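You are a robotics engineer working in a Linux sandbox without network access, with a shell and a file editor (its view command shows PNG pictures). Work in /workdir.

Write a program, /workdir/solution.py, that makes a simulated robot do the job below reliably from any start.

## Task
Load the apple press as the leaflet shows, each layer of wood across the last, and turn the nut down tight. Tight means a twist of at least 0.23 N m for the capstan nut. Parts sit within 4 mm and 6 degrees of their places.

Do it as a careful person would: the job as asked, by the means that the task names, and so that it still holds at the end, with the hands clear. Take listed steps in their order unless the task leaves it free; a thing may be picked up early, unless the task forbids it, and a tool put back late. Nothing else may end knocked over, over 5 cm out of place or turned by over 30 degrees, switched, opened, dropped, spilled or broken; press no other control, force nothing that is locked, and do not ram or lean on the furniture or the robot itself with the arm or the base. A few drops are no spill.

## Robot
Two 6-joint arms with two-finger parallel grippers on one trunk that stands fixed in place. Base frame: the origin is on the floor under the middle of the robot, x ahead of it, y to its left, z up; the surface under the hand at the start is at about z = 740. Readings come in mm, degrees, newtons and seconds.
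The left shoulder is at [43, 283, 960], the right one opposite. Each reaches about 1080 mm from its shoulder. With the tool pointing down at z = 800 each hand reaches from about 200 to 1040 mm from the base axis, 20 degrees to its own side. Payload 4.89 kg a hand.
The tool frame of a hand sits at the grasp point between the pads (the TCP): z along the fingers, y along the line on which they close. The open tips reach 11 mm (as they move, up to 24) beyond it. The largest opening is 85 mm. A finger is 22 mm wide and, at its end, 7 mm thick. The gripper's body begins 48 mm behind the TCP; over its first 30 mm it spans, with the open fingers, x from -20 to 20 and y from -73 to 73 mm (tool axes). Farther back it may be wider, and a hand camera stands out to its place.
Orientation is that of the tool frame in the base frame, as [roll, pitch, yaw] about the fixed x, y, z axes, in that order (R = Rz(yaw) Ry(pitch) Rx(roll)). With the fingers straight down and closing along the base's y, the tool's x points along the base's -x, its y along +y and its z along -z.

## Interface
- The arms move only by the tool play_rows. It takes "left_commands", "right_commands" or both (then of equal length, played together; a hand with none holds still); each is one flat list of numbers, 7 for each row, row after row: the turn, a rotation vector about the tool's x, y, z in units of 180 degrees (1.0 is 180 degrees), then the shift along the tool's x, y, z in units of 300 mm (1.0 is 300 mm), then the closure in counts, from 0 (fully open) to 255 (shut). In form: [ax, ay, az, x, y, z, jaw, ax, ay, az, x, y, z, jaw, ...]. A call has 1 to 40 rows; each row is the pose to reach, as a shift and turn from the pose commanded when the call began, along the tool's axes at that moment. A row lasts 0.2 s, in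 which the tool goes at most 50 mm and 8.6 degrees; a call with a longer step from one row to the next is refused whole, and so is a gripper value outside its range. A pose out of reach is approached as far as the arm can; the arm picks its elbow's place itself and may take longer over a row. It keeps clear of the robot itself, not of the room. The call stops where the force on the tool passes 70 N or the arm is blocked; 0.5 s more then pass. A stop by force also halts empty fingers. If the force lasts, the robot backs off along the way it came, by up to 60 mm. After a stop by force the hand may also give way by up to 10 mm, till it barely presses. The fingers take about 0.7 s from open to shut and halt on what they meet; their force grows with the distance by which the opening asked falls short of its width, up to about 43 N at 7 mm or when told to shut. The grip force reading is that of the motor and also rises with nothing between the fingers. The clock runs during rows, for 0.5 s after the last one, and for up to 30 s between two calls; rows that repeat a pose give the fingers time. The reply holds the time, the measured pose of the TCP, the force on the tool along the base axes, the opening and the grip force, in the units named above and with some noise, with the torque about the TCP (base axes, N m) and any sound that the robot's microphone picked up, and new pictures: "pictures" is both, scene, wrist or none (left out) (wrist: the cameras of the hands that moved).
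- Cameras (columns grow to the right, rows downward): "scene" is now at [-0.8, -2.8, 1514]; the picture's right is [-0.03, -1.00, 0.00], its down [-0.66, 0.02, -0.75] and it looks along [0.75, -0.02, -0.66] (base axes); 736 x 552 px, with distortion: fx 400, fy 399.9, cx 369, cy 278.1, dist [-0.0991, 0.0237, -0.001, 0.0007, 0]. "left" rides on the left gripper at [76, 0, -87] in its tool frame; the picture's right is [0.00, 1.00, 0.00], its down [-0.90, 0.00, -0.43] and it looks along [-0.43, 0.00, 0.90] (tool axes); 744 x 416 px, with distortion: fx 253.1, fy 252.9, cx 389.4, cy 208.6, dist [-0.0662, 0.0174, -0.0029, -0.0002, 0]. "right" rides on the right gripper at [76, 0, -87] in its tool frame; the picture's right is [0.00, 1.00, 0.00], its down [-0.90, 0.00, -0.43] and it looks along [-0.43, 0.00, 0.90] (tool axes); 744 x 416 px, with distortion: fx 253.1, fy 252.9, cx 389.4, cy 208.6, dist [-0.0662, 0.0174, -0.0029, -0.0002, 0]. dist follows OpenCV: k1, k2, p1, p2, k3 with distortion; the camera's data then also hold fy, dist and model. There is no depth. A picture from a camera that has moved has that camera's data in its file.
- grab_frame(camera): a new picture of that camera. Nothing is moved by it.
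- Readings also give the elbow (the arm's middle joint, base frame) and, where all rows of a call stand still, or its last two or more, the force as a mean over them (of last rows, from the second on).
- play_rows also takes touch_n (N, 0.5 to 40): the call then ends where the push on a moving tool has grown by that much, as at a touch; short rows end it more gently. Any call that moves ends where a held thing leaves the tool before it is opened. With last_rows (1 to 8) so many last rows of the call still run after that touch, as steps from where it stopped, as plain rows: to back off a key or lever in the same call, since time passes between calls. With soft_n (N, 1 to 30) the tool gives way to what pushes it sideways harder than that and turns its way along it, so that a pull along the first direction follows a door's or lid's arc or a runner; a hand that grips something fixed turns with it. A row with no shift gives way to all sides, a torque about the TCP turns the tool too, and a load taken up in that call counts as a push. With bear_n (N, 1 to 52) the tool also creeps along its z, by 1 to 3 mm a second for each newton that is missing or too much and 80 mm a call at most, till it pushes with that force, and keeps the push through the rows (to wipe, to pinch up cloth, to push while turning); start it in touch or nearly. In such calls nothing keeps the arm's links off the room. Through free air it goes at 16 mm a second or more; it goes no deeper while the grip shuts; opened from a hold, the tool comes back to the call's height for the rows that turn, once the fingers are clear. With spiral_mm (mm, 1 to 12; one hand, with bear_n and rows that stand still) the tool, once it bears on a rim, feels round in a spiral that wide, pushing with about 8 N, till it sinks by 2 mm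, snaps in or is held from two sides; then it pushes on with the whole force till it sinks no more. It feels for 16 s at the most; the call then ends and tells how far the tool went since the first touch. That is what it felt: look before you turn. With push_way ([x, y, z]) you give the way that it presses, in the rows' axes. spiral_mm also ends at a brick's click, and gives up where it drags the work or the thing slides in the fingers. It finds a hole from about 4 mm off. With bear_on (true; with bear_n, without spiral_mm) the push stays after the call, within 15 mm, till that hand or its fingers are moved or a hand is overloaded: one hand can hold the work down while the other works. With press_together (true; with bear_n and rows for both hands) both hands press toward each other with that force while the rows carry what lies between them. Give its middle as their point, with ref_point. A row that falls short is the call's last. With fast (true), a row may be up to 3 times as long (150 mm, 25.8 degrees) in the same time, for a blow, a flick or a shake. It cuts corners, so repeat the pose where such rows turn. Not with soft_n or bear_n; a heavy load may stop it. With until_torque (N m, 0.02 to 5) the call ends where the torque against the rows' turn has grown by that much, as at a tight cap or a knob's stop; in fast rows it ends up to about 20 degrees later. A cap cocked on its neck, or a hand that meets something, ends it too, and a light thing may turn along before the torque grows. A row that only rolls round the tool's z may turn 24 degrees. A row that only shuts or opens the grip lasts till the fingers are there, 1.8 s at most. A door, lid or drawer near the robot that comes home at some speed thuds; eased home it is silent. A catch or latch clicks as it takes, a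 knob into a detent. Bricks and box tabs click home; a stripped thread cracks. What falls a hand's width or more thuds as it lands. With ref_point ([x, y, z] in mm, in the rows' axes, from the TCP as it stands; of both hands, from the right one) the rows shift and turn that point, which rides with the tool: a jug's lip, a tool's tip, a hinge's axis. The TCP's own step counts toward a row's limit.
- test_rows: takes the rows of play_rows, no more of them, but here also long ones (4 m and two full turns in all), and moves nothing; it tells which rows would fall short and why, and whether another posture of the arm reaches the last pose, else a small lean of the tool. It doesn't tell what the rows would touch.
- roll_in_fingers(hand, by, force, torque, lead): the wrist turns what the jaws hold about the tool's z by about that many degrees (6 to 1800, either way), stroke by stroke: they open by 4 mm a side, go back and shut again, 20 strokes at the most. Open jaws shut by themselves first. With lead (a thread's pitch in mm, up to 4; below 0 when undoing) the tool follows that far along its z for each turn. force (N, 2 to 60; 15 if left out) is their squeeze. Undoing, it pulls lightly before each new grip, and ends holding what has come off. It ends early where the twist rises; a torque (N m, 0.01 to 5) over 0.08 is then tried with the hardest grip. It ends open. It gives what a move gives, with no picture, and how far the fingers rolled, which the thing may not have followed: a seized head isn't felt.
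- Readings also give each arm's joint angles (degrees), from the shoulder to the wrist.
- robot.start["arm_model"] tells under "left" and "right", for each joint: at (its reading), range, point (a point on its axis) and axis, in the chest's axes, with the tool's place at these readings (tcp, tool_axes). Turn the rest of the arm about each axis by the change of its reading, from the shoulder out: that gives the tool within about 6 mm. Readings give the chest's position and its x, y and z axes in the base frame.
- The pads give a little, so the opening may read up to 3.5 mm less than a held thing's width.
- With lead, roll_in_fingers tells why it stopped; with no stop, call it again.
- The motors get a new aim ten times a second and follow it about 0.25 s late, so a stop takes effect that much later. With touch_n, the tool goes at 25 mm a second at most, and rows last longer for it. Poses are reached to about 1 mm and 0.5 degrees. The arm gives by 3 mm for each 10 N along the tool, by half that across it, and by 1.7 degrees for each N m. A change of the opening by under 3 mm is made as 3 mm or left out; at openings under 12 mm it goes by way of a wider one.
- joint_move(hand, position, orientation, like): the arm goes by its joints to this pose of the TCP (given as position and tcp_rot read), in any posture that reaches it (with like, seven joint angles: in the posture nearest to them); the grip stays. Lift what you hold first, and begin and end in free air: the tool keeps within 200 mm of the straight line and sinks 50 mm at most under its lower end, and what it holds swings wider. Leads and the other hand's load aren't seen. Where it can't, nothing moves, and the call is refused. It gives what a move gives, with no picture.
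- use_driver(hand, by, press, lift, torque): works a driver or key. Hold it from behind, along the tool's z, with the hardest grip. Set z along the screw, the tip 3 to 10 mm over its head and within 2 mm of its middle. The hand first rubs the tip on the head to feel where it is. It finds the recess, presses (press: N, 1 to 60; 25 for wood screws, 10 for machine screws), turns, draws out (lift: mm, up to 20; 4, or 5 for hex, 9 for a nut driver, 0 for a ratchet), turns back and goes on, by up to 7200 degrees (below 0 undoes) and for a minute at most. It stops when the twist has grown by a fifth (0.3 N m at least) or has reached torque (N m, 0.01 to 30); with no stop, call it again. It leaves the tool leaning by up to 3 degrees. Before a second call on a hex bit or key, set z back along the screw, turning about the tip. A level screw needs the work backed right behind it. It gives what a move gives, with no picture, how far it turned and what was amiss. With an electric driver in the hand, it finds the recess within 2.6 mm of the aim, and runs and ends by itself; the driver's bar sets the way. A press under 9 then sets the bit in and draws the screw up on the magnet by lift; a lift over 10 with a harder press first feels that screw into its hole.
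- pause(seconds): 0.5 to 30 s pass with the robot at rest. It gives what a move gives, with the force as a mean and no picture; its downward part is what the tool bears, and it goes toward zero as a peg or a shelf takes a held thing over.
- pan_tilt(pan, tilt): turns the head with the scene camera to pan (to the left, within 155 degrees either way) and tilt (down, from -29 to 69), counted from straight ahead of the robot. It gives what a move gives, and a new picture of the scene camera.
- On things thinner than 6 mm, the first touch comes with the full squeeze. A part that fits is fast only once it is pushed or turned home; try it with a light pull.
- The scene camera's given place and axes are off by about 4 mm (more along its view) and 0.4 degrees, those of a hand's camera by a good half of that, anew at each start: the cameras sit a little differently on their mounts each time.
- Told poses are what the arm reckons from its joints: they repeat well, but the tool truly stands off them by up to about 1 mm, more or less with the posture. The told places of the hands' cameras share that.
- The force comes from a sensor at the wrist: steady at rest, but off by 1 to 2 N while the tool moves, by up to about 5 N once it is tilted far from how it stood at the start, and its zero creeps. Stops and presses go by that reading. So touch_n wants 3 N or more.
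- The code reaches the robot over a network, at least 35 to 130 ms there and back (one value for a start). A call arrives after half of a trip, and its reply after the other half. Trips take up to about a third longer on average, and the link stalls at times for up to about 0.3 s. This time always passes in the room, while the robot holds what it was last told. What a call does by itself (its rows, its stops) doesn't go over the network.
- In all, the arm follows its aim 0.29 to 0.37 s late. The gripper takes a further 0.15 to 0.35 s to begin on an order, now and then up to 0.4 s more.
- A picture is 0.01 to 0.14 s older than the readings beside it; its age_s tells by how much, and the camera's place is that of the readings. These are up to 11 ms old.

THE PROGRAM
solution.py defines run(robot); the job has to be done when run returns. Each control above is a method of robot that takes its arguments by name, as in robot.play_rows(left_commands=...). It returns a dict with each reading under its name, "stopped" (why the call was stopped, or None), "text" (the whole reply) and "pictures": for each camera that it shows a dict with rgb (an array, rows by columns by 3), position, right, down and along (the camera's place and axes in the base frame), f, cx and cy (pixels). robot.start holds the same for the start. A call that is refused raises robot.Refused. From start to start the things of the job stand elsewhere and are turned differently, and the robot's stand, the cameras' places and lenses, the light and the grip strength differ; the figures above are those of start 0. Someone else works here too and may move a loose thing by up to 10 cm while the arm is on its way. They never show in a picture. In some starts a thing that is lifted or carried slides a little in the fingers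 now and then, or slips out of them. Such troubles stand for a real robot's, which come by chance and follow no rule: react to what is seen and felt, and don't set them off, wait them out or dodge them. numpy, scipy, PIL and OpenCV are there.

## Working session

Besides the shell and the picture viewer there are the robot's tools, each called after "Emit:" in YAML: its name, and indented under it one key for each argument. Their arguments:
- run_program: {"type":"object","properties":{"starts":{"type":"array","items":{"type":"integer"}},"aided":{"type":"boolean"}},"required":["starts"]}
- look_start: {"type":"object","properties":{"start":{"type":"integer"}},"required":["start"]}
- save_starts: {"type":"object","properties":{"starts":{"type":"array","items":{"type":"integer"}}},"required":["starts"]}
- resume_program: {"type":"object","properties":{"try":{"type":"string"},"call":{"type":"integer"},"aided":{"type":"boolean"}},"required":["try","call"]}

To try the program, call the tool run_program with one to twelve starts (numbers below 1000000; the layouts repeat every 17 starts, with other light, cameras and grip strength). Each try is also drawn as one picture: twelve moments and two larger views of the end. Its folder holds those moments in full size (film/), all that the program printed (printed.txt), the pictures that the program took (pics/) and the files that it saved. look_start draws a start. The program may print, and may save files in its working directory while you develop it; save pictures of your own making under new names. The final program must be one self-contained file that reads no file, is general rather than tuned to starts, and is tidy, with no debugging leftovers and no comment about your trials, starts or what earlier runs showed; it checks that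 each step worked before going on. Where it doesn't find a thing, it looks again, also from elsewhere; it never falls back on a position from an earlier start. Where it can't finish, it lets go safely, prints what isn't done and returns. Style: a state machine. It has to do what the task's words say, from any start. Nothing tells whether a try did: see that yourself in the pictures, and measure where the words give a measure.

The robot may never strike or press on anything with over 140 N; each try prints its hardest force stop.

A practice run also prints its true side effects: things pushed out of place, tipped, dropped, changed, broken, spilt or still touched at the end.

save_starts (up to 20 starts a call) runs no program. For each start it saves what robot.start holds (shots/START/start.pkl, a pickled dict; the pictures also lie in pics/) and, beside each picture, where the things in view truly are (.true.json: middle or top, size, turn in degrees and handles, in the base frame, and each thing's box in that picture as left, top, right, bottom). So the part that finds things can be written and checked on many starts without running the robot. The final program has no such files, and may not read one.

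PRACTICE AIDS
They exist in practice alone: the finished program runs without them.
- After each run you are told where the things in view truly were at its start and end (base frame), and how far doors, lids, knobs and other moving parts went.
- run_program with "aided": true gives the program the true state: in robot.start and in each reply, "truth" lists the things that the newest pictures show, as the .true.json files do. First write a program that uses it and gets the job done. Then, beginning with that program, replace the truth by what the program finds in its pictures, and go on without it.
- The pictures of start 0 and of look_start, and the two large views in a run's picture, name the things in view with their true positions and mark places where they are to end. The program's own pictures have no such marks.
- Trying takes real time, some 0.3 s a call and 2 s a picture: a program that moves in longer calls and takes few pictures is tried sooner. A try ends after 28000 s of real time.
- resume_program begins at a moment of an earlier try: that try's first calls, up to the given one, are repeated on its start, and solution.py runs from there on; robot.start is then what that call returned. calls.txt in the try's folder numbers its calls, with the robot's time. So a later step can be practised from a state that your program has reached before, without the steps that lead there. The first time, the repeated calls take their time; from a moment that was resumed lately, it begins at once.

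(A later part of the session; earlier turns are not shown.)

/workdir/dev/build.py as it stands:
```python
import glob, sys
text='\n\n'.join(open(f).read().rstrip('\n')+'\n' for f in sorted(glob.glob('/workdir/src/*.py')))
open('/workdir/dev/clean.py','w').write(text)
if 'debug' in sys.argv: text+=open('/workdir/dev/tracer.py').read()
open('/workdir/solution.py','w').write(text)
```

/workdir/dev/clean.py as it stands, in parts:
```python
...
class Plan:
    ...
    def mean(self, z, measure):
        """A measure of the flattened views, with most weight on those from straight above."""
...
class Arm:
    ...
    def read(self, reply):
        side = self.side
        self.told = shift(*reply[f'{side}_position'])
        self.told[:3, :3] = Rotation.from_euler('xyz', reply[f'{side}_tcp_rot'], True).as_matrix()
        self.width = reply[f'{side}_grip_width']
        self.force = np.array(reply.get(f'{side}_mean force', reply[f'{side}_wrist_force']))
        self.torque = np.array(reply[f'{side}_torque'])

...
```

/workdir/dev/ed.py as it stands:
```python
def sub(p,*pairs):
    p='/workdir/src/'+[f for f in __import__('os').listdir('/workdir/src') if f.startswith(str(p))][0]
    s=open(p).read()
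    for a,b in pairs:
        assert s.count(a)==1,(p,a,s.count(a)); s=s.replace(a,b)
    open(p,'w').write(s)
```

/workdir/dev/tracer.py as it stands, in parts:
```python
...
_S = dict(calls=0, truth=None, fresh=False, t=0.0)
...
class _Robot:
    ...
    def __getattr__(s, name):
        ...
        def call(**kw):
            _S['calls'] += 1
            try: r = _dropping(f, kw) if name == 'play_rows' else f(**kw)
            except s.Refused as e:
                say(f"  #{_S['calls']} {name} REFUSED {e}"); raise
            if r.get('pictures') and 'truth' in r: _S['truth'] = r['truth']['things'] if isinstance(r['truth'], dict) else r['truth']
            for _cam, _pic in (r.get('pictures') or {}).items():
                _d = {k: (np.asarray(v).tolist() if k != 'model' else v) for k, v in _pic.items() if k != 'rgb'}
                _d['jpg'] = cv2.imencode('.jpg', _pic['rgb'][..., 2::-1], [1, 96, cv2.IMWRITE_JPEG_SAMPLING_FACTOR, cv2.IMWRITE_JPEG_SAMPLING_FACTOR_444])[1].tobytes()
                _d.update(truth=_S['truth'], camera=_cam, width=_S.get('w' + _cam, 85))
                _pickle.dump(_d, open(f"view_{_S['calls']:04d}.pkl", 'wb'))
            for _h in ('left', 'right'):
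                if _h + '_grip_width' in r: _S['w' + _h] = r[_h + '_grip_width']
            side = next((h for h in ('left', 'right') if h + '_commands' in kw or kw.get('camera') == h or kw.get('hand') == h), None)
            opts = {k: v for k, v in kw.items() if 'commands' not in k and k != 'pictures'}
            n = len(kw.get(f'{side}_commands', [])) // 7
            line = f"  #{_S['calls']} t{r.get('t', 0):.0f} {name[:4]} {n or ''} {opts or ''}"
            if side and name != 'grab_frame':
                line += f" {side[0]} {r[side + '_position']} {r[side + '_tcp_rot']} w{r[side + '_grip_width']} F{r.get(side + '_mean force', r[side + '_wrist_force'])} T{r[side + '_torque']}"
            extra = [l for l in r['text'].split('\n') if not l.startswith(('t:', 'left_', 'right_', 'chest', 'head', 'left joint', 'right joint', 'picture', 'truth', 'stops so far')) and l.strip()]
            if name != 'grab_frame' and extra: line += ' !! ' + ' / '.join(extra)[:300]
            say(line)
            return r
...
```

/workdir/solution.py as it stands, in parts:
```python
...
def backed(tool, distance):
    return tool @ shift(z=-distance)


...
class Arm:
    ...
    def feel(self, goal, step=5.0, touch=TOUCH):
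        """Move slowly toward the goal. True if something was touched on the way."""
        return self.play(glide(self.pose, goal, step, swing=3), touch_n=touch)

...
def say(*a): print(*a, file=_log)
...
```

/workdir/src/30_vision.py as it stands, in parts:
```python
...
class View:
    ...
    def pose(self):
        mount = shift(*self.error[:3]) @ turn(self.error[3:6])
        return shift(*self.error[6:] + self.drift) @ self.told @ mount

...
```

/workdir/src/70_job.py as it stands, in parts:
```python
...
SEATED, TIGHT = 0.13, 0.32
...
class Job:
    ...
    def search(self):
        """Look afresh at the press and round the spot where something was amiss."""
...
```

```bash
cd /workdir && awk '/== TIGHTEN/,/== INSPECT/' runs/030_start65/log.txt | grep -v 'fit\[' | sed -n '4,22p;118,142p' | cut -c1-260; for s in 57 61; do awk '/== TIGHTEN/,/== INSPECT/' runs/030_start$s/log.txt | grep 'play 1 ' | sed 's/.* w/w/' | tr '\n' ' '; echo; done
```

```text
  #413 t944 play 2  r [769.4, 27.2, 980.9] [179.8, -0.5, -119.3] w47.3 F[-0.1, -0.3, -0.3] T[0.05, -0.02, -0.02]
  #414 t946 play 7 {'touch_n': 5.0} r [769.9, 27.4, 949.8] [179.9, 0.2, -119.3] w47.3 F[0.0, -0.4, 0.1] T[0.07, -0.01, 0.0]
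  #415 t947 paus  {'seconds': 0.5}
  #416 t948 paus  {'seconds': 0.5}
  #417 t949 paus  {'seconds': 0.5}
  #418 t950 paus  {'seconds': 0.5}
  #419 t952 play 3  r [770.1, 27.1, 949.8] [-180.0, 0.2, -119.3] w30.3 F[0.83, -0.44, 0.3] T[0.0, 0.03, -0.01]
  #420 t953 play 1  r [770.2, 27.2, 949.8] [-180.0, 0.2, -121.3] w30.3 F[0.1, -0.3, 0.0] T[0.01, -0.03, 0.23]
  #421 t954 paus  {'seconds': 0.5}
  #422 t955 paus  {'seconds': 0.5}
  #423 t957 paus  {'seconds': 0.5}
  #424 t958 paus  {'seconds': 0.5}
  #425 t959 play 1  r [770.2, 27.2, 949.8] [-180.0, 0.2, -123.7] w30.3 F[-0.1, -0.3, 0.3] T[0.03, -0.05, 0.26]
  #426 t960 paus  {'seconds': 0.5}
  #427 t961 paus  {'seconds': 0.5}
  #428 t962 paus  {'seconds': 0.5}
  #429 t963 paus  {'seconds': 0.5}
  #430 t964 play 1  r [770.2, 27.2, 949.8] [-180.0, 0.2, -126.0] w30.3 F[-0.1, 0.1, 0.2] T[0.02, -0.04, 0.29]
  #431 t965 paus  {'seconds': 0.5}
  #527 t1072 paus  {'seconds': 0.5}
  #528 t1073 paus  {'seconds': 0.5}
  #529 t1075 paus  {'seconds': 0.5}
  #530 t1076 play 1  r [770.1, 26.6, 949.4] [-179.8, 0.1, -175.7] w30.9 F[0.8, -3.7, 0.1] T[-0.11, -0.06, 0.56]
  #531 t1077 paus  {'seconds': 0.5}
  #532 t1078 paus  {'seconds': 0.5}
  #533 t1079 paus  {'seconds': 0.5}
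  #534 t1080 paus  {'seconds': 0.5}
  #535 t1081 play 1  r [770.1, 26.6, 949.4] [-179.8, 0.1, -177.9] w30.9 F[-0.6, -4.1, -0.2] T[0.08, -0.19, 0.63]
  #536 t1082 paus  {'seconds': 0.5}
  #537 t1083 paus  {'seconds': 0.5}
  #538 t1084 paus  {'seconds': 0.5}
  #539 t1086 paus  {'seconds': 0.5}
  #540 t1087 play 1  r [770.1, 26.7, 949.4] [-179.6, 0.2, 179.4] w30.9 F[0.3, -3.6, -0.2] T[0.01, -0.17, 0.65]
  #541 t1088 paus  {'seconds': 0.5}
  #542 t1089 paus  {'seconds': 0.5}
  #543 t1090 paus  {'seconds': 0.5}
  #544 t1091 paus  {'seconds': 0.5}
  #545 t1092 play 1  r [770.1, 26.6, 949.4] [-179.8, 0.0, 177.1] w31.3 F[1.0, -3.9, 0.3] T[-0.1, -0.06, 0.74]
  #546 t1093 paus  {'seconds': 0.5}
  #547 t1094 paus  {'seconds': 0.5}
  #548 t1096 paus  {'seconds': 0.5}
  #549 t1097 paus  {'seconds': 0.5}
  #550 t1098 play 3  r [770.1, 27.6, 949.3] [-179.9, 0.0, 175.7] w36.4 F[-0.11, -1.53, -0.2] T[0.12, -0.07, -0.01]
  #551 t1101 play 7  r [769.8, 27.5, 981.5] [-179.9, 0.0, 175.7] w36.4 F[-0.3, -0.5, -0.4] T[0.08, -0.06, -0.02]
w30.4 F[-0.6, 0.4, -0.1] T[-0.24, -0.18, 0.13] w30.4 F[0.6, -0.2, 0.1] T[0.02, -0.16, 0.14] w30.4 F[-0.8, 0.6, -0.2] T[-0.07, -0.08, 0.18] w30.4 F[-1.2, -0.1, -0.1] T[-0.1, -0.2, 0.23] w30.4 F[-0.6, 0.6, 0.0] T[-0.17, -0.17, 0.23] w30.4 F[0.7, -0.3, -0.1] T[0.16, 0.04, 0.27] w30.4 F[-0.2, 0.0, 0.6] T[-0.05, 0.0, 0.32] w30.4 F[0.5, -0.3, 0.3] T[-0.03, 0.05, 0.37] w30.4 F[0.5, -0.4, 0.1] T[-0.03, -0.02, 0.45] w30.4 F[-0.1, -0.7, 0.3] T[0.12, 0.01, 0.48] w30.8 F[1.0, -0.2, 0.1] T[-0.03, -0.07, 0.47] w30.8 F[1.2, -0.5, 0.3] T[0.03, 0.02, 0.47] w31.2 F[4.3, 0.7, -0.2] T[-0.05, 0.02, 0.4] w31.2 F[0.8, -2.2, 0.3] T[-0.08, -0.02, 0.36] w31.6 F[3.5, -2.0, -0.2] T[-0.03, -0.08, 0.37] w31.6 F[1.7, -2.3, 0.4] T[-0.04, -0.03, 0.32] w31.6 F[3.5, -2.7, 0.0] T[-0.03, -0.05, 0.29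] w31.9 F[2.9, -3.1, 0.3] T[-0.16, 0.0, 0.26] w31.9 F[1.4, -3.4, 0.5] T[-0.07, -0.01, 0.24] w31.9 F[3.4, -2.7, -0.3] T[-0.11, -0.02, 0.19] w31.9 F[2.5, -4.0, 0.4] T[-0.12, 0.03, 0.13] w31.6 F[2.4, -4.3, 0.3] T[-0.07, 0.09, 0.13] w31.6 F[0.6, -4.3, -0.1] T[-0.03, 0.09, 0.05] w31.2 F[3.5, -3.7, 0.0] T[-0.06, 0.05, 0.02] w31.2 F[0.7, -4.6, -0.2] T[-0.03, 0.02, -0.05] w30.4 F[4.6, -3.2, 0.4] T[0.0, 0.1, 0.04] w30.4 F[4.3, -3.4, -0.2] T[0.01, 0.11, 0.39] w30.8 F[4.1, -4.1, 0.1] T[0.16, -0.05, 0.65] 
w30.4 F[-3.4, 2.2, 0.7] T[0.24, -0.02, 0.23] w30.4 F[-3.5, 2.2, 0.9] T[0.12, 0.03, 0.27] w30.4 F[-3.4, 2.1, 0.9] T[0.01, -0.01, 0.33] w30.4 F[-2.8, 2.7, 0.5] T[0.04, 0.09, 0.36] w30.4 F[-3.6, 0.8, 0.9] T[-0.08, 0.03, 0.39] w30.4 F[-2.9, 2.8, 0.5] T[-0.07, 0.07, 0.41] w30.4 F[-2.4, 3.0, 1.2] T[-0.06, 0.12, 0.43] w30.4 F[-3.6, 0.2, -0.2] T[0.28, 0.12, 0.56] w30.7 F[-3.5, 0.4, 1.0] T[0.01, 0.17, 0.65] w30.7 F[-3.5, 0.6, 0.7] T[-0.02, 0.13, 0.69] w30.7 F[-3.4, 0.8, 1.0] T[0.02, 0.06, 0.57] w30.7 F[-3.9, 2.8, 1.1] T[-0.04, -0.02, 0.59] w31.4 F[-3.2, 2.3, 0.8] T[0.03, -0.08, 0.53] w31.4 F[-2.3, 2.7, 1.2] T[0.08, -0.05, 0.5] w31.7 F[-1.1, 2.6, 0.7] T[0.06, -0.02, 0.45] w31.7 F[0.3, 3.0, 0.2] T[0.0, 0.02, 0.39] w31.7 F[-0.4, 4.2, 0.9] T[-0.06, 0.02, 0.34] w32.0 F[-3.7, 0.2, 1.0] T[0.09, -0.02, 0.28] w32.0 F[0.1, 0.4, 0.4] T[0.03, -0.05, 0.29] w32.0 F[-0.3, 0.2, 0.8] T[-0.06, -0.06, 0.24] w32.0 F[0.4, 0.7, 1.1] T[-0.11, 0.03, 0.19] w31.7 F[0.6, 0.6, 0.6] T[-0.1, 0.06, 0.13] w31.7 F[0.0, 0.6, 0.3] T[-0.16, -0.04, 0.03] w31.4 F[-0.2, 0.0, 0.8] T[-0.03, -0.06, 0.01] w30.7 F[1.2, -0.4, 0.5] T[0.02, 0.13, -0.09] w30.4 F[-0.2, -0.4, -0.2] T[0.02, -0.03, 0.12] w30.4 F[0.4, 1.0, 0.0] T[-0.1, 0.17, 0.58] 
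```

```bash
cd /workdir && python3 - <<'E'
s=open('dev/tracer.py').read()
old="            opts = {k: v for k, v in kw.items() if 'commands' not in k and k != 'pictures'}\n"
assert old in s
s=s.replace(old,"            if name == 'pause' and _S.get('job'): side = _S['job'].arm.side\n"+old)
open('dev/tracer.py','w').write(s)
E
python3 dev/build.py debug; ls runs/030_start61/ | grep TIGHTEN; ls runs/030_start61/state_*TIGHTEN.pkl | sed 's#^#/workdir/#' > dev/resume.txt; cat dev/resume.txt; n=$(ls runs/030_start61/ | grep TIGHTEN | cut -d_ -f2); grep -n "^ *$((10#$n))\b" runs/030_start61/calls.txt | cut -c1-200; grep "#$((10#$n)) " runs/030_start61/log.txt | cut -c1-200
```

```text
state_0380_TIGHTEN.pkl
/workdir/runs/030_start61/state_0380_TIGHTEN.pkl
380:380 856.5 s play_rows
  #380 t856 play 7  r [740.4, 29.5, 981.2] [179.9, 0.2, 55.4] w34.9 F[0.5, 0.7, -0.2] T[-0.08, 0.06, -0.03]
```

Emit:
resume_program:
  try: "030_start61"
  call: 380
  aided: true

```text
start 61: the program ran to its end; ended at 1044 s after 159 calls; force stops 0; side effects: none; picture: runs/031_start61/film.png
truly, at the start (base frame, mm): apple press pan middle [740.0, 30.0, 840.0], turned 90.0 degrees; slatted cage middle [648.0, -377.0, 790.0], turned -33.0 degrees; pomace bag middle [847.0, -188.0, 766.0], turned 90.0 degrees; pomace bag middle [695.0, 390.0, 766.0], turned 90.0 degrees; half-moon board middle [929.0, -363.0, 761.0], turned 179.0 degrees; press block middle [714.0, 199.0, 761.0], turned -87.0 degrees; half-moon board middle [643.0, -163.0, 763.0], turned -40.0 degrees; press block middle [635.0, 282.0, 761.0], turned -96.0 degrees; cross beam middle [794.0, 278.0, 760.0], turned -91.0 degrees; iron washer middle [829.0, 443.0, 753.0], turned 166.0 degrees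; capstan nut middle [882.0, 297.0, 765.0], turned 48.0 degrees; apple press leaflet middle [470.0, 415.0, 873.0], turned 90.0 degrees; small red t-shirt middle [489.0, 21.0, 772.0], its own corners (two of the hem, then the upper outer ends) [[574.0, 35.0, 742.0], [497.0, 17.0, 741.0], [441.0, 119.0, 741.0], [546.0, -53.0, 741.0]], the middle of its top edge [399.0, 48.0, 742.0], 21% lying open; cage board middle [770.0, -260.0, 745.0], turned 90.0 degrees
truly, at the end (base frame, mm): apple press pan middle [740.0, 30.0, 840.0], turned 90.0 degrees; slatted cage middle [741.0, 30.0, 822.0], turned -123.0 degrees; pomace bag middle [743.0, 30.0, 796.0], turned 151.0 degrees; pomace bag middle [740.0, 29.0, 829.0], turned 29.0 degrees; half-moon board middle [773.0, 30.0, 859.0], turned -90.0 degrees; press block middle [740.0, -1.0, 883.0], turned -90.0 degrees; half-moon board middle [708.0, 29.0, 859.0], turned 90.0 degrees; press block middle [740.0, 59.0, 883.0], turned -90.0 degrees; cross beam middle [741.0, 29.0, 904.0], turned 90.0 degrees; iron washer middle [740.0, 29.0, 917.0], turned 17.0 degrees; capstan nut middle [740.0, 30.0, 936.0], turned 22.0 degrees; apple press leaflet middle [470.0, 415.0, 873.0], turned 90.0 degrees
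The nut is tight, at 0.37 N m.
The press is loaded and tight.
```

```bash
cd /workdir && cat > w/t44.py <<'E'
import glob,re,sys,numpy as np
for f in sorted(glob.glob(sys.argv[1])):
    on=False;row=''
    print(f.split('/')[1])
    for l in open(f):
        if l.startswith('=='): on='TIGHTEN' in l
        m=re.search(r'(play \d+|paus) .*? [lr] (\[.*?\]) (\[.*?\]) w([\d.]+) F(\[.*?\]) T(\[.*?\])',l)
        if on and m:
            T=eval(m.group(6))[2]
            if m.group(1)!='paus':
                print(row); row='%-8s yaw %6.1f w%s %5.2f |'%(m.group(1),eval(m.group(3))[2],m.group(4),T)
            else: row+=' %5.2f'%T
    print(row)
E
python3 w/t44.py 'runs/031*/log.txt'
```

```text
031_start61

play 20  yaw -148.9 w46.7 -0.02 |
play 4   yaw -126.0 w46.7 -0.03 |
play 2   yaw -125.2 w46.7 -0.02 |
play 7   yaw -125.2 w46.7 -0.02 | -0.01 -0.02 -0.02 -0.01
play 3   yaw -125.2 w30.4  0.04 |
play 1   yaw -127.2 w30.4  0.24 |  0.12  0.06  0.02 -0.02
play 1   yaw -129.6 w30.4  0.29 |  0.14  0.06  0.13  0.05
play 1   yaw -131.9 w30.4  0.31 |  0.10  0.15  0.15 -0.02
play 1   yaw -134.5 w30.4  0.37 |  0.17  0.16  0.14 -0.05
play 1   yaw -137.0 w30.4  0.39 |  0.25  0.05  0.00  0.11
play 1   yaw -139.2 w30.4  0.44 |  0.21  0.19  0.21  0.04
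play 1   yaw -141.9 w30.4  0.53 |  0.20  0.24  0.25  0.21
play 1   yaw -144.2 w30.4  0.50 |  0.36  0.26  0.18  0.06
play 1   yaw -146.4 w30.7  0.59 |  0.25  0.20  0.21  0.24
play 1   yaw -148.9 w30.7  0.65 |  0.28  0.30  0.30  0.30
play 1   yaw -151.3 w30.7  0.70 |  0.33  0.39  0.34  0.13
play 1   yaw -154.2 w30.7  0.61 |  0.37  0.26  0.28  0.24
play 1   yaw -156.5 w30.7  0.58 |  0.39  0.30  0.18  0.14
play 1   yaw -159.2 w31.4  0.52 |  0.37  0.32  0.26  0.23
play 1   yaw -161.9 w31.4  0.47 |  0.39  0.28  0.24  0.22
play 1   yaw -164.2 w31.7  0.45 |  0.34  0.27  0.27  0.24
play 1   yaw -167.0 w31.7  0.41 |  0.32  0.30  0.24  0.20
play 1   yaw -169.7 w32.0  0.36 |  0.29  0.23  0.22  0.21
play 1   yaw -171.9 w32.0  0.33 |  0.28  0.18  0.21  0.17
play 1   yaw -174.7 w32.0  0.26 |  0.19  0.19  0.17  0.12
play 1   yaw -177.5 w32.0  0.20 |  0.19  0.14  0.13  0.11
play 1   yaw -179.9 w31.7  0.13 |  0.10  0.08  0.06  0.08
play 1   yaw  177.7 w31.7  0.10 |  0.03  0.00  0.00 -0.01
play 1   yaw  175.1 w31.4  0.05 |  0.01 -0.01 -0.03 -0.03
play 1   yaw  172.3 w31.4 -0.05 | -0.09 -0.13 -0.10 -0.08
play 1   yaw  169.5 w30.7 -0.12 | -0.12 -0.11 -0.10 -0.12
play 1   yaw  168.0 w30.4  0.28 |  0.22  0.20  0.18  0.19
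play 1   yaw  166.1 w30.4  0.72 |  0.46  0.35  0.33  0.28
play 3   yaw  164.8 w35.2 -0.02 |
play 7   yaw  164.8 w35.2 -0.04 |
```

```bash
cd /workdir && PYTHONPATH=dev python3 - <<'E'
from ed import sub
sub(50,('''        """The mean torque on the resting tool about the upright axis through the point."""
        torques = []
        for _ in range(4):
            self.read(self.robot.pause(seconds=0.5))
            torques.append(self.torque + np.cross((self.pose[:3, 3] - point) / 1000, self.force))
        return np.mean(torques, axis=0)[2]
''','''        """The torque on the tool about the upright axis through the point."""
        return (self.torque + np.cross((self.pose[:3, 3] - point) / 1000, self.force))[2]
'''))
sub(70,("SEATED, TIGHT = 0.13, 0.32\n","SEATED, TIGHT = 0.13, 0.46  # N m; twice the twist that is asked for, as a margin\n"),
('"""Turn on in small steps until the twist that remains at rest is high enough."""','"""Turn on in small steps until the twist at the end of a step is high enough."""'))
E
awk 'length>100' src/*.py; python3 dev/build.py debug; cat dev/resume.txt
```

```text
/workdir/runs/030_start61/state_0380_TIGHTEN.pkl
```

Emit:
resume_program:
  try: "030_start61"
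  call: 380
  aided: true

```text
start 61: the program ran to its end; ended at 895 s after 22 calls; force stops 0; side effects: none; picture: runs/032_start61/film.png
truly, at the start (base frame, mm): apple press pan middle [740.0, 30.0, 840.0], turned 90.0 degrees; slatted cage middle [648.0, -377.0, 790.0], turned -33.0 degrees; pomace bag middle [847.0, -188.0, 766.0], turned 90.0 degrees; pomace bag middle [695.0, 390.0, 766.0], turned 90.0 degrees; half-moon board middle [929.0, -363.0, 761.0], turned 179.0 degrees; press block middle [714.0, 199.0, 761.0], turned -87.0 degrees; half-moon board middle [643.0, -163.0, 763.0], turned -40.0 degrees; press block middle [635.0, 282.0, 761.0], turned -96.0 degrees; cross beam middle [794.0, 278.0, 760.0], turned -91.0 degrees; iron washer middle [829.0, 443.0, 753.0], turned 166.0 degrees; capstan nut middle [882.0, 297.0, 765.0], turned 48.0 degrees; apple press leaflet middle [470.0, 415.0, 873.0], turned 90.0 degrees; small red t-shirt middle [489.0, 21.0, 772.0], its own corners (two of the hem, then the upper outer ends) [[574.0, 35.0, 742.0], [497.0, 17.0, 741.0], [441.0, 119.0, 741.0], [546.0, -53.0, 741.0]], the middle of its top edge [399.0, 48.0, 742.0], 21% lying open; cage board middle [770.0, -260.0, 745.0], turned 90.0 degrees
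truly, at the end (base frame, mm): apple press pan middle [740.0, 30.0, 840.0], turned 90.0 degrees; slatted cage middle [741.0, 30.0, 822.0], turned -123.0 degrees; pomace bag middle [743.0, 30.0, 796.0], turned 151.0 degrees; pomace bag middle [740.0, 29.0, 829.0], turned 29.0 degrees; half-moon board middle [773.0, 30.0, 859.0], turned -90.0 degrees; press block middle [740.0, -1.0, 883.0], turned -89.0 degrees; half-moon board middle [708.0, 29.0, 859.0], turned 91.0 degrees; press block middle [740.0, 59.0, 883.0], turned -90.0 degrees; cross beam middle [741.0, 29.0, 904.0], turned 90.0 degrees; iron washer middle [740.0, 29.0, 917.0], turned 17.0 degrees; capstan nut middle [740.0, 30.0, 936.0], turned 40.0 degrees; apple press leaflet middle [470.0, 415.0, 873.0], turned 90.0 degrees
The nut is tight, at 0.49 N m.
The press is loaded and tight.
```

```bash
cd /workdir && python3 w/t44.py 'runs/032*/log.txt'; python3 dev/build.py; cp -r src w/src_v11; python3 -c "import ast;ast.parse(open('solution.py').read())"; grep -c tracer solution.py; wc -l solution.py; grep -nE "open\(|pickle|truth|start [0-9]|trial|debug" solution.py; grep -n "pause\|mean force" solution.py; cat dev/build.py
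```

```text
032_start61

play 20  yaw -149.1 w46.7 -0.03 |
play 4   yaw -125.8 w46.7 -0.02 |
play 2   yaw -125.0 w46.7 -0.02 |
play 7   yaw -125.0 w46.7 -0.01 |
play 3   yaw -125.0 w30.4 -0.05 |
play 1   yaw -127.0 w30.4  0.25 |
play 1   yaw -129.3 w30.4  0.27 |
play 1   yaw -131.9 w30.4  0.31 |
play 1   yaw -134.4 w30.4  0.34 |
play 1   yaw -136.8 w30.4  0.41 |
play 1   yaw -139.1 w30.4  0.44 |
play 1   yaw -141.4 w30.4  0.48 |
play 3   yaw -142.5 w34.9 -0.02 |
play 7   yaw -142.5 w34.9 -0.03 |
0
2019 solution.py
836:        self.force = np.array(reply.get(f'{side}_mean force', reply[f'{side}_wrist_force']))
import glob, sys
text='\n\n'.join(open(f).read().rstrip('\n')+'\n' for f in sorted(glob.glob('/workdir/src/*.py')))
open('/workdir/dev/clean.py','w').write(text)
if 'debug' in sys.argv: text+=open('/workdir/dev/tracer.py').read()
open('/workdir/solution.py','w').write(text)
```

Emit:
run_program:
  starts: [109,110,111,112,113,114]

```text
start 109: the program ran to its end; ended at 939 s after 429 calls; force stops 0; side effects: none; picture: runs/033_start109/film.png
truly, at the start (base frame, mm): apple press pan middle [717.0, -68.0, 840.0], turned -89.0 degrees; slatted cage middle [805.0, 324.0, 792.0], turned -95.0 degrees; pomace bag middle [653.0, 138.0, 766.0], turned -90.0 degrees; pomace bag middle [805.0, -440.0, 766.0], turned -90.0 degrees; half-moon board middle [569.0, 283.0, 760.0], turned 82.0 degrees; press block middle [810.0, -260.0, 761.0], turned -90.0 degrees; half-moon board middle [849.0, 153.0, 763.0], turned -18.0 degrees; press block middle [810.0, -320.0, 761.0], turned -90.0 degrees; cross beam middle [638.0, -332.0, 760.0], turned -33.0 degrees; iron washer middle [665.0, -425.0, 759.0], turned 28.0 degrees; capstan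 nut middle [551.0, -421.0, 755.0], turned 161.0 degrees; block board middle [730.0, -370.0, 749.0], turned -90.0 degrees; cage board middle [730.0, 210.0, 745.0], turned -90.0 degrees; apple press leaflet middle [1000.0, -468.0, 873.0], turned -87.0 degrees
truly, at the end (base frame, mm): apple press pan middle [717.0, -68.0, 840.0], turned -89.0 degrees; slatted cage middle [717.0, -67.0, 822.0], turned -122.0 degrees; pomace bag middle [718.0, -69.0, 829.0], turned 152.0 degrees; pomace bag middle [715.0, -68.0, 796.0], turned 33.0 degrees; half-moon board middle [684.0, -68.0, 859.0], turned 92.0 degrees; press block middle [717.0, -36.0, 883.0], turned -89.0 degrees; half-moon board middle [749.0, -66.0, 859.0], turned -88.0 degrees; press block middle [719.0, -97.0, 883.0], turned -89.0 degrees; cross beam middle [718.0, -68.0, 904.0], turned -88.0 degrees; iron washer middle [717.0, -67.0, 917.0], turned 84.0 degrees; capstan nut middle [717.0, -68.0, 936.0], turned 162.0 degrees
The bag is in its place.
The bag is in its place.
carry: stopped in row 4 (left hand): the held thing left the tool; the commanded pose is now the measured one
The cage is in its place.
The half-moon board is in its place.
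The half-moon board is in its place.
approach: the block is not where it was
The block is in its place.
The block is in its place.
The beam is in its place.
The washer is in its place.
The nut is in its place.
The nut is tight, at 0.47 N m.
The press is loaded and tight.

start 110: the program ran to its end; ended at 887 s after 409 calls; force stops 1, the hardest at 70 N; side effects: none; picture: runs/033_start110/film.png
truly, at the start (base frame, mm): apple press pan middle [780.0, -80.0, 840.0], turned -90.0 degrees; slatted cage middle [784.0, 325.0, 792.0], turned 92.0 degrees; pomace bag middle [768.0, 117.0, 766.0], turned -5.0 degrees; pomace bag middle [856.0, -454.0, 766.0], turned 119.0 degrees; half-moon board middle [619.0, 286.0, 760.0], turned 78.0 degrees; press block middle [860.0, -260.0, 761.0], turned -90.0 degrees; half-moon board middle [918.0, 247.0, 763.0], turned 84.0 degrees; press block middle [825.0, -315.0, 761.0], turned 64.0 degrees; cross beam middle [701.0, -372.0, 760.0], turned 29.0 degrees; iron washer middle [945.0, -306.0, 748.0], turned 91.0 degrees; capstan nut middle [679.0, -263.0, 765.0], turned -108.0 degrees; cage board middle [780.0, 210.0, 745.0], turned -90.0 degrees; block board middle [780.0, -370.0, 749.0], turned -90.0 degrees
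truly, at the end (base frame, mm): apple press pan middle [780.0, -80.0, 840.0], turned -90.0 degrees; slatted cage middle [780.0, -79.0, 822.0], turned -156.0 degrees; pomace bag middle [780.0, -78.0, 829.0], turned -90.0 degrees; pomace bag middle [779.0, -82.0, 796.0], turned 29.0 degrees; half-moon board middle [813.0, -80.0, 859.0], turned -90.0 degrees; press block middle [779.0, -50.0, 883.0], turned -90.0 degrees; half-moon board middle [747.0, -79.0, 859.0], turned 90.0 degrees; press block middle [780.0, -109.0, 883.0], turned 90.0 degrees; cross beam middle [779.0, -80.0, 904.0], turned 90.0 degrees; iron washer middle [779.0, -80.0, 917.0], turned -178.0 degrees; capstan nut middle [780.0, -80.0, 936.0], turned 120.0 degrees
The bag is in its place.
release: stopped in row 3 (left hand): the force on the tool passed its limit at 70 N (the readings are from after the stop); the commanded pose is now the measured one
The bag is in its place.
The cage is in its place.
The half-moon board is in its place.
The half-moon board is in its place.
The block is in its place.
The block is in its place.
The beam is in its place.
The washer is in its place.
The nut is in its place.
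The nut is tight, at 0.48 N m.
The press is loaded and tight.

start 111: the program ran to its end; ended at 879 s after 432 calls; force stops 0; side effects: none; picture: runs/033_start111/film.png
truly, at the start (base frame, mm): apple press pan middle [692.0, -133.0, 840.0], turned -12.0 degrees; slatted cage middle [839.0, 261.0, 792.0], turned 79.0 degrees; pomace bag middle [703.0, 88.0, 766.0], turned -90.0 degrees; pomace bag middle [855.0, -490.0, 766.0], turned -90.0 degrees; half-moon board middle [624.0, 275.0, 762.0], turned -5.0 degrees; press block middle [860.0, -310.0, 761.0], turned -90.0 degrees; half-moon board middle [908.0, 38.0, 763.0], turned 80.0 degrees; press block middle [912.0, -376.0, 761.0], turned -114.0 degrees; cross beam middle [758.0, -339.0, 760.0], turned -74.0 degrees; iron washer middle [747.0, -487.0, 753.0], turned 82.0 degrees; capstan nut middle [680.0, -350.0, 765.0], turned -90.0 degrees; cage board middle [780.0, 160.0, 745.0], turned -90.0 degrees
truly, at the end (base frame, mm): apple press pan middle [692.0, -133.0, 840.0], turned -12.0 degrees; slatted cage middle [692.0, -133.0, 822.0], turned -12.0 degrees; pomace bag middle [693.0, -133.0, 829.0], turned 167.0 degrees; pomace bag middle [691.0, -135.0, 796.0], turned -13.0 degrees; half-moon board middle [698.0, -101.0, 859.0], turned -11.0 degrees; press block middle [721.0, -139.0, 883.0], turned 169.0 degrees; half-moon board middle [685.0, -164.0, 859.0], turned 168.0 degrees; press block middle [663.0, -127.0, 883.0], turned 169.0 degrees; cross beam middle [691.0, -134.0, 904.0], turned 169.0 degrees; iron washer middle [691.0, -134.0, 917.0], turned 71.0 degrees; capstan nut middle [692.0, -133.0, 936.0], turned -83.0 degrees
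The bag is in its place.
The bag is in its place.
The cage is in its place.
The half-moon board is in its place.
The half-moon board is in its place.
The block is in its place.
The block is in its place.
The beam is in its place.
The washer is in its place.
The nut is in its place.
The nut is tight, at 0.53 N m.
The press is loaded and tight.

start 112: the program ran to its end; ended at 1205 s after 559 calls; force stops 0; side effects: none; picture: runs/033_start112/film.png
truly, at the start (base frame, mm): apple press pan middle [740.0, 30.0, 840.0], turned 90.0 degrees; slatted cage middle [648.0, -377.0, 790.0], turned -33.0 degrees; pomace bag middle [847.0, -188.0, 766.0], turned 90.0 degrees; pomace bag middle [695.0, 390.0, 766.0], turned 90.0 degrees; half-moon board middle [929.0, -363.0, 761.0], turned 179.0 degrees; press block middle [714.0, 199.0, 761.0], turned -87.0 degrees; half-moon board middle [643.0, -163.0, 763.0], turned -40.0 degrees; press block middle [635.0, 282.0, 761.0], turned -96.0 degrees; cross beam middle [794.0, 278.0, 760.0], turned -91.0 degrees; iron washer middle [829.0, 443.0, 753.0], turned 166.0 degrees; capstan nut middle [882.0, 297.0, 765.0], turned 48.0 degrees; small red t-shirt middle [489.0, 21.0, 772.0], its own corners (two of the hem, then the upper outer ends) [[574.0, 35.0, 742.0], [497.0, 17.0, 741.0], [441.0, 119.0, 741.0], [546.0, -53.0, 741.0]], the middle of its top edge [399.0, 48.0, 742.0], 21% lying open; apple press leaflet middle [470.0, 415.0, 873.0], turned 90.0 degrees; cage board middle [770.0, -260.0, 745.0], turned 90.0 degrees; block board middle [770.0, 320.0, 749.0], turned 90.0 degrees
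truly, at the end (base frame, mm): apple press pan middle [740.0, 30.0, 840.0], turned 90.0 degrees; slatted cage middle [742.0, 30.0, 822.0], turned -8.0 degrees; pomace bag middle [740.0, 30.0, 829.0], turned -150.0 degrees; pomace bag middle [742.0, 32.0, 796.0], turned -30.0 degrees; half-moon board middle [774.0, 30.0, 859.0], turned -90.0 degrees; press block middle [740.0, 1.0, 883.0], turned -90.0 degrees; half-moon board middle [708.0, 29.0, 859.0], turned 91.0 degrees; press block middle [741.0, 61.0, 883.0], turned -90.0 degrees; cross beam middle [741.0, 30.0, 904.0], turned -90.0 degrees; iron washer middle [741.0, 30.0, 917.0], turned -52.0 degrees; capstan nut middle [740.0, 30.0, 936.0], turned -14.0 degrees; apple press leaflet middle [470.0, 415.0, 873.0], turned 90.0 degrees
grasp: stopped in row 7 (left hand): the held thing left the tool; the commanded pose is now the measured one
carry: stopped in row 7 (left hand): the held thing left the tool; the commanded pose is now the measured one
The bag is in its place.
The bag is in its place.
The cage is in its place.
grasp: the half-moon board is not between the fingers
The half-moon board is in its place.
The half-moon board is in its place.
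The block is in its place.
The block is in its place.
grasp: the beam is not between the fingers
search: a beam is not found
The beam is in its place.
carry: stopped in row 20 (left hand): the held thing left the tool; the commanded pose is now the measured one
The washer is in its place.
The nut is in its place.
The nut is tight, at 0.48 N m.
The press is loaded and tight.

start 113: the program ran to its end; ended at 847 s after 403 calls; force stops 0; side effects: none; picture: runs/033_start113/film.png
truly, at the start (base frame, mm): apple press pan middle [651.0, -75.0, 840.0], turned 85.0 degrees; slatted cage middle [766.0, 316.0, 792.0], turned -83.0 degrees; pomace bag middle [603.0, 138.0, 766.0], turned -90.0 degrees; pomace bag middle [745.0, -469.0, 766.0], turned 63.0 degrees; half-moon board middle [567.0, 295.0, 763.0], turned -81.0 degrees; press block middle [767.0, -254.0, 761.0], turned -93.0 degrees; half-moon board middle [814.0, 98.0, 763.0], turned -175.0 degrees; press block middle [765.0, -314.0, 761.0], turned -93.0 degrees; cross beam middle [661.0, -289.0, 760.0], turned -93.0 degrees; iron washer middle [588.0, -475.0, 753.0], turned 109.0 degrees; capstan nut middle [583.0, -346.0, 765.0], turned 122.0 degrees; block board middle [683.0, -360.0, 749.0], turned -93.0 degrees; cage board middle [680.0, 210.0, 745.0], turned -90.0 degrees; apple press leaflet middle [956.0, -459.0, 873.0], turned -91.0 degrees
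truly, at the end (base frame, mm): apple press pan middle [651.0, -75.0, 840.0], turned 85.0 degrees; slatted cage middle [650.0, -75.0, 822.0], turned -62.0 degrees; pomace bag middle [652.0, -75.0, 829.0], turned -155.0 degrees; pomace bag middle [653.0, -77.0, 796.0], turned 146.0 degrees; half-moon board middle [684.0, -79.0, 859.0], turned -95.0 degrees; press block middle [653.0, -46.0, 883.0], turned -94.0 degrees; half-moon board middle [618.0, -72.0, 859.0], turned 85.0 degrees; press block middle [650.0, -105.0, 883.0], turned -95.0 degrees; cross beam middle [651.0, -76.0, 904.0], turned -95.0 degrees; iron washer middle [651.0, -76.0, 917.0], turned 115.0 degrees; capstan nut middle [651.0, -75.0, 936.0], turned 158.0 degrees
The bag is in its place.
The bag is in its place.
The cage is in its place.
The half-moon board is in its place.
The half-moon board is in its place.
The block is in its place.
The block is in its place.
The beam is in its place.
The washer is in its place.
The nut is in its place.
The nut is tight, at 0.48 N m.
The press is loaded and tight.

start 114: the program ran to its end; ended at 1012 s after 439 calls; force stops 0; side effects: none; picture: runs/033_start114/film.png
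truly, at the start (base frame, mm): apple press pan middle [791.0, -64.0, 840.0], turned -92.0 degrees; slatted cage middle [948.0, 263.0, 790.0], turned -77.0 degrees; pomace bag middle [703.0, 138.0, 766.0], turned -90.0 degrees; pomace bag middle [858.0, -440.0, 766.0], turned -90.0 degrees; half-moon board middle [688.0, 282.0, 763.0], turned -90.0 degrees; press block middle [880.0, -252.0, 761.0], turned 127.0 degrees; half-moon board middle [856.0, 119.0, 763.0], turned 180.0 degrees; press block middle [844.0, -348.0, 761.0], turned 89.0 degrees; cross beam middle [758.0, -300.0, 760.0], turned -90.0 degrees; iron washer middle [716.0, -483.0, 753.0], turned -30.0 degrees; capstan nut middle [680.0, -251.0, 765.0], turned 124.0 degrees; cage board middle [780.0, 210.0, 745.0], turned -90.0 degrees
truly, at the end (base frame, mm): apple press pan middle [791.0, -64.0, 840.0], turned -92.0 degrees; slatted cage middle [791.0, -63.0, 822.0], turned -108.0 degrees; pomace bag middle [790.0, -63.0, 796.0], turned -152.0 degrees; pomace bag middle [791.0, -65.0, 829.0], turned 30.0 degrees; half-moon board middle [823.0, -65.0, 859.0], turned -92.0 degrees; press block middle [792.0, -33.0, 883.0], turned 88.0 degrees; half-moon board middle [758.0, -62.0, 859.0], turned 89.0 degrees; press block middle [791.0, -94.0, 883.0], turned 88.0 degrees; cross beam middle [791.0, -63.0, 904.0], turned 89.0 degrees; iron washer middle [790.0, -64.0, 917.0], turned 137.0 degrees; capstan nut middle [791.0, -64.0, 936.0], turned 159.0 degrees
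The bag is in its place.
The bag is in its place.
The cage is in its place.
carry: stopped in row 6 (left hand): the held thing left the tool; the commanded pose is now the measured one
The half-moon board is in its place.
The half-moon board is in its place.
The block is in its place.
The block is in its place.
The beam is in its place.
The washer is in its place.
The nut is in its place.
The nut is tight, at 0.48 N m.
The press is loaded and tight.
```

```bash
cd /workdir && ls runs/033_start110 runs/033_start110/film; grep -n -i "stop\|force" runs/033_start110/calls.txt | head; sed -n 50,90p runs/033_start110/calls.txt | cut -c1-160 | tr '\n' ';'; ls runs/033_start110/pics | grep png | sed -n 15,32p | tr '\n' ' '
```

```text
runs/033_start110:
calls.txt
film
film.png
pics
printed.txt
solution.py

runs/033_start110/film:
00_0s.png
01_25s.png
02_92s.png
03_127s.png
04_165s.png
05_210s.png
06_287s.png
07_364s.png
08_454s.png
09_560s.png
10_732s.png
11_887s.png
50 118.0 s play_rows;51 120.2 s play_rows;52 121.7 s play_rows;53 123.8 s play_rows;54 126.7 s play_rows;55 128.7 s play_rows;56 128.7 s grab_frame;57 134.7 s play_rows;58 136.0 s play_rows;59 138.7 s play_rows;60 140.4 s play_rows;61 141.7 s play_rows;62 144.8 s play_rows;63 146.8 s play_rows;64 146.9 s grab_frame;65 151.8 s play_rows;66 155.9 s play_rows;67 156.0 s grab_frame;68 157.4 s play_rows;69 158.8 s play_rows;70 161.3 s play_rows;71 163.0 s play_rows;72 165.3 s play_rows;73 169.4 s play_rows;74 169.7 s grab_frame;75 171.0 s play_rows;76 175.6 s play_rows;77 175.6 s grab_frame;78 177.0 s play_rows;79 179.3 s play_rows;80 181.2 s play_rows;81 186.1 s play_rows;82 187.8 s play_rows;83 189.6 s play_rows;84 190.6 s play_rows;85 192.3 s play_rows;86 194.4 s play_rows;87 196.8 s play_rows;88 198.7 s play_rows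;89 198.8 s grab_frame;90 202.9 s play_rows;033_right.png 036_right.png 038_right.png 040_right.png 043_right.png 052_right.png 056_right.png 068_right.png 078_right.png 082_left.png 090_left.png 094_left.png 108_left.png 111_right.png 114_right.png 124_left.png 127_left.png 136_left.png 
```

View /workdir/runs/033_start110/film.png

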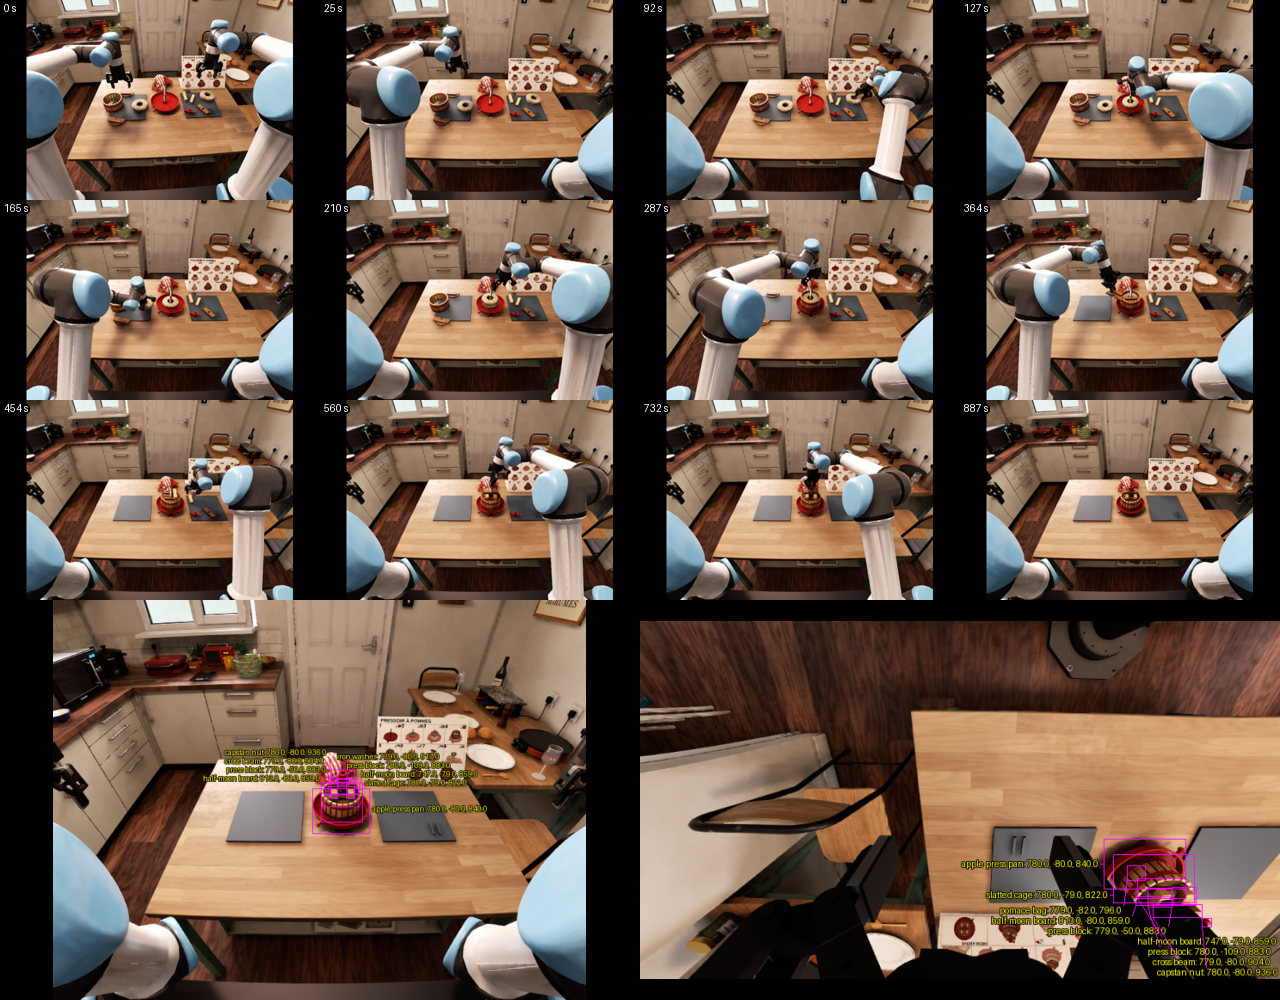

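```bash
cd /workdir && grep -n grab runs/033_start110/calls.txt | head -40 | cut -d: -f2 | tr '\n' ';'; echo; ls runs/033_start110/pics | grep png | head -44 | tr '\n' ' '; grep -A14 "== RELEASE" runs/030_start65/log.txt | grep -v fit | head -12 | cut -c1-200
```

```text
7 11.2 s grab_frame;9 13.7 s grab_frame;11 15.5 s grab_frame;13 20.4 s grab_frame;15 25.6 s grab_frame;17 28.0 s grab_frame;19 29.6 s grab_frame;22 34.4 s grab_frame;24 36.8 s grab_frame;26 38.6 s grab_frame;28 43.5 s grab_frame;30 48.7 s grab_frame;32 51.1 s grab_frame;34 52.7 s grab_frame;36 85.3 s grab_frame;43 100.6 s grab_frame;46 106.5 s grab_frame;56 128.7 s grab_frame;64 146.9 s grab_frame;67 156.0 s grab_frame;74 169.7 s grab_frame;77 175.6 s grab_frame;89 198.8 s grab_frame;92 206.8 s grab_frame;94 209.6 s grab_frame;103 233.8 s grab_frame;105 239.8 s grab_frame;113 259.2 s grab_frame;116 266.1 s grab_frame;126 287.2 s grab_frame;128 300.4 s grab_frame;135 315.4 s grab_frame;138 321.7 s grab_frame;148 341.2 s grab_frame;150 347.6 s grab_frame;158 365.5 s grab_frame;161 371.6 s grab_frame;171 390.0 s grab_frame;174 409.4 s grab_frame;181 422.9 s grab_frame;
000_left.png 000_right.png 000_scene.png 006_scene.png 008_left.png 010_left.png 013_left.png 015_left.png 018_left.png 020_left.png 022_left.png 026_right.png 028_right.png 031_right.png 033_right.png 036_right.png 038_right.png 040_right.png 043_right.png 052_right.png 056_right.png 068_right.png 078_right.png 082_left.png 090_left.png 094_left.png 108_left.png 111_right.png 114_right.png 124_left.png 127_left.png 136_left.png 139_left.png 151_left.png 153_left.png 161_left.png 165_left.png 176_left.png 178_left.png 187_left.png 190_left.png 201_left.png 205_right.png 212_right.png == RELEASE at call 51
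  #52 t125 play 3  r [759.5, -27.9, 818.4] [150.8, -0.1, 170.1] w52.7 F[-1.47, -0.64, -0.58] T[0.12, -0.29, -0.09]
  #53 t127 play 7  r [757.1, -42.9, 846.3] [150.8, -0.1, 170.1] w52.7 F[-1.5, -0.5, -0.8] T[0.15, -0.28, -0.11]
  #54 t130 play 11  r [756.4, -42.7, 982.0] [150.8, -0.1, 170.1] w52.7 F[-1.6, -0.5, -0.8] T[0.15, -0.29, -0.12]
== CHECK at call 54
  #55 t134 play 16  r [764.3, 1.1, 1026.2] [179.9, -11.8, 80.2] w84.7 F[-0.7, -0.2, -0.1] T[0.04, -0.13, -0.03]
  #56 t0 grab  {'camera': 'right'}
== CHOOSE at call 56
   plan bag left cost 6.0 place 1 grip at [-23.8, -41.3, 34.5] lean 18 askew 0 open 60
== APPROACH at call 56
  #57 t139 play 17  r [398.3, -558.6, 1147.5] [179.9, 0.1, -179.9] w84.7 F[-0.2, 0.4, -0.3] T[-0.04, -0.03, -0.01]
  #58 t143 play 15  l [651.7, 164.4, 864.6] [162.5, -0.3, 179.1] w85.3 F[-0.8, -0.9, -0.1] T[0.12, -0.04, -0.04]
```

```bash
cd /workdir && cp solution.py w/solution_v11_clean.py && cat > dev/r_withdraw.py <<'E'
def _resume(robot):
    s=robot.start
    say({k:v for k,v in s.items() if k.startswith('left_')})
    arm=Arm(robot,'left'); arm.opening=arm.width
    robot.grab_frame(camera='left'); robot.grab_frame(camera='scene')
    arm.opening=arm.width
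    for k in range(9):
        if arm.feel(backed(arm.pose,3),step=3,touch=15): say('touch')
        if np.linalg.norm(arm.force)>20: break
        if k in (1,3): robot.grab_frame(camera='left')
    robot.grab_frame(camera='left')
E
echo /workdir/dev/r_withdraw.py > dev/resume.txt; python3 dev/build.py debug
```

```text
(no output)
```

Emit:
resume_program:
  try: "033_start110"
  call: 83
  aided: true

```text
start 110: the program ran to its end; ended at 198 s after 14 calls; force stops 0; side effects: none; picture: runs/034_start110/film.png
truly, at the start (base frame, mm): apple press pan middle [780.0, -80.0, 840.0], turned -90.0 degrees; slatted cage middle [784.0, 325.0, 792.0], turned 92.0 degrees; pomace bag middle [768.0, 117.0, 766.0], turned -5.0 degrees; pomace bag middle [856.0, -454.0, 766.0], turned 119.0 degrees; half-moon board middle [619.0, 286.0, 760.0], turned 78.0 degrees; press block middle [860.0, -260.0, 761.0], turned -90.0 degrees; half-moon board middle [918.0, 247.0, 763.0], turned 84.0 degrees; press block middle [825.0, -315.0, 761.0], turned 64.0 degrees; cross beam middle [701.0, -372.0, 760.0], turned 29.0 degrees; iron washer middle [945.0, -306.0, 748.0], turned 91.0 degrees; capstan nut middle [679.0, -263.0, 765.0], turned -108.0 degrees; cage board middle [780.0, 210.0, 745.0], turned -90.0 degrees; block board middle [780.0, -370.0, 749.0], turned -90.0 degrees
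truly, at the end (base frame, mm): apple press pan middle [780.0, -80.0, 840.0], turned -90.0 degrees; slatted cage middle [784.0, 325.0, 792.0], turned 92.0 degrees; pomace bag middle [781.0, -73.0, 829.0], turned -90.0 degrees; pomace bag middle [779.0, -80.0, 796.0], turned 29.0 degrees; half-moon board middle [619.0, 286.0, 760.0], turned 78.0 degrees; press block middle [860.0, -260.0, 761.0], turned -90.0 degrees; half-moon board middle [917.0, 247.0, 763.0], turned 84.0 degrees; press block middle [825.0, -315.0, 761.0], turned 64.0 degrees; cross beam middle [701.0, -372.0, 760.0], turned 29.0 degrees; iron washer middle [945.0, -306.0, 748.0], turned 91.0 degrees; capstan nut middle [679.0, -263.0, 765.0], turned -108.0 degrees; cage board middle [780.0, 210.0, 745.0], turned -90.0 degrees; small red t-shirt middle [1061.0, -71.0, 772.0], its own corners (two of the hem, then the upper outer ends) [[976.0, -86.0, 742.0], [1053.0, -67.0, 741.0], [1109.0, -170.0, 741.0], [1004.0, 3.0, 741.0]], the middle of its top edge [1151.0, -99.0, 742.0], 21% lying open; block board middle [780.0, -370.0, 749.0], turned -90.0 degrees
```

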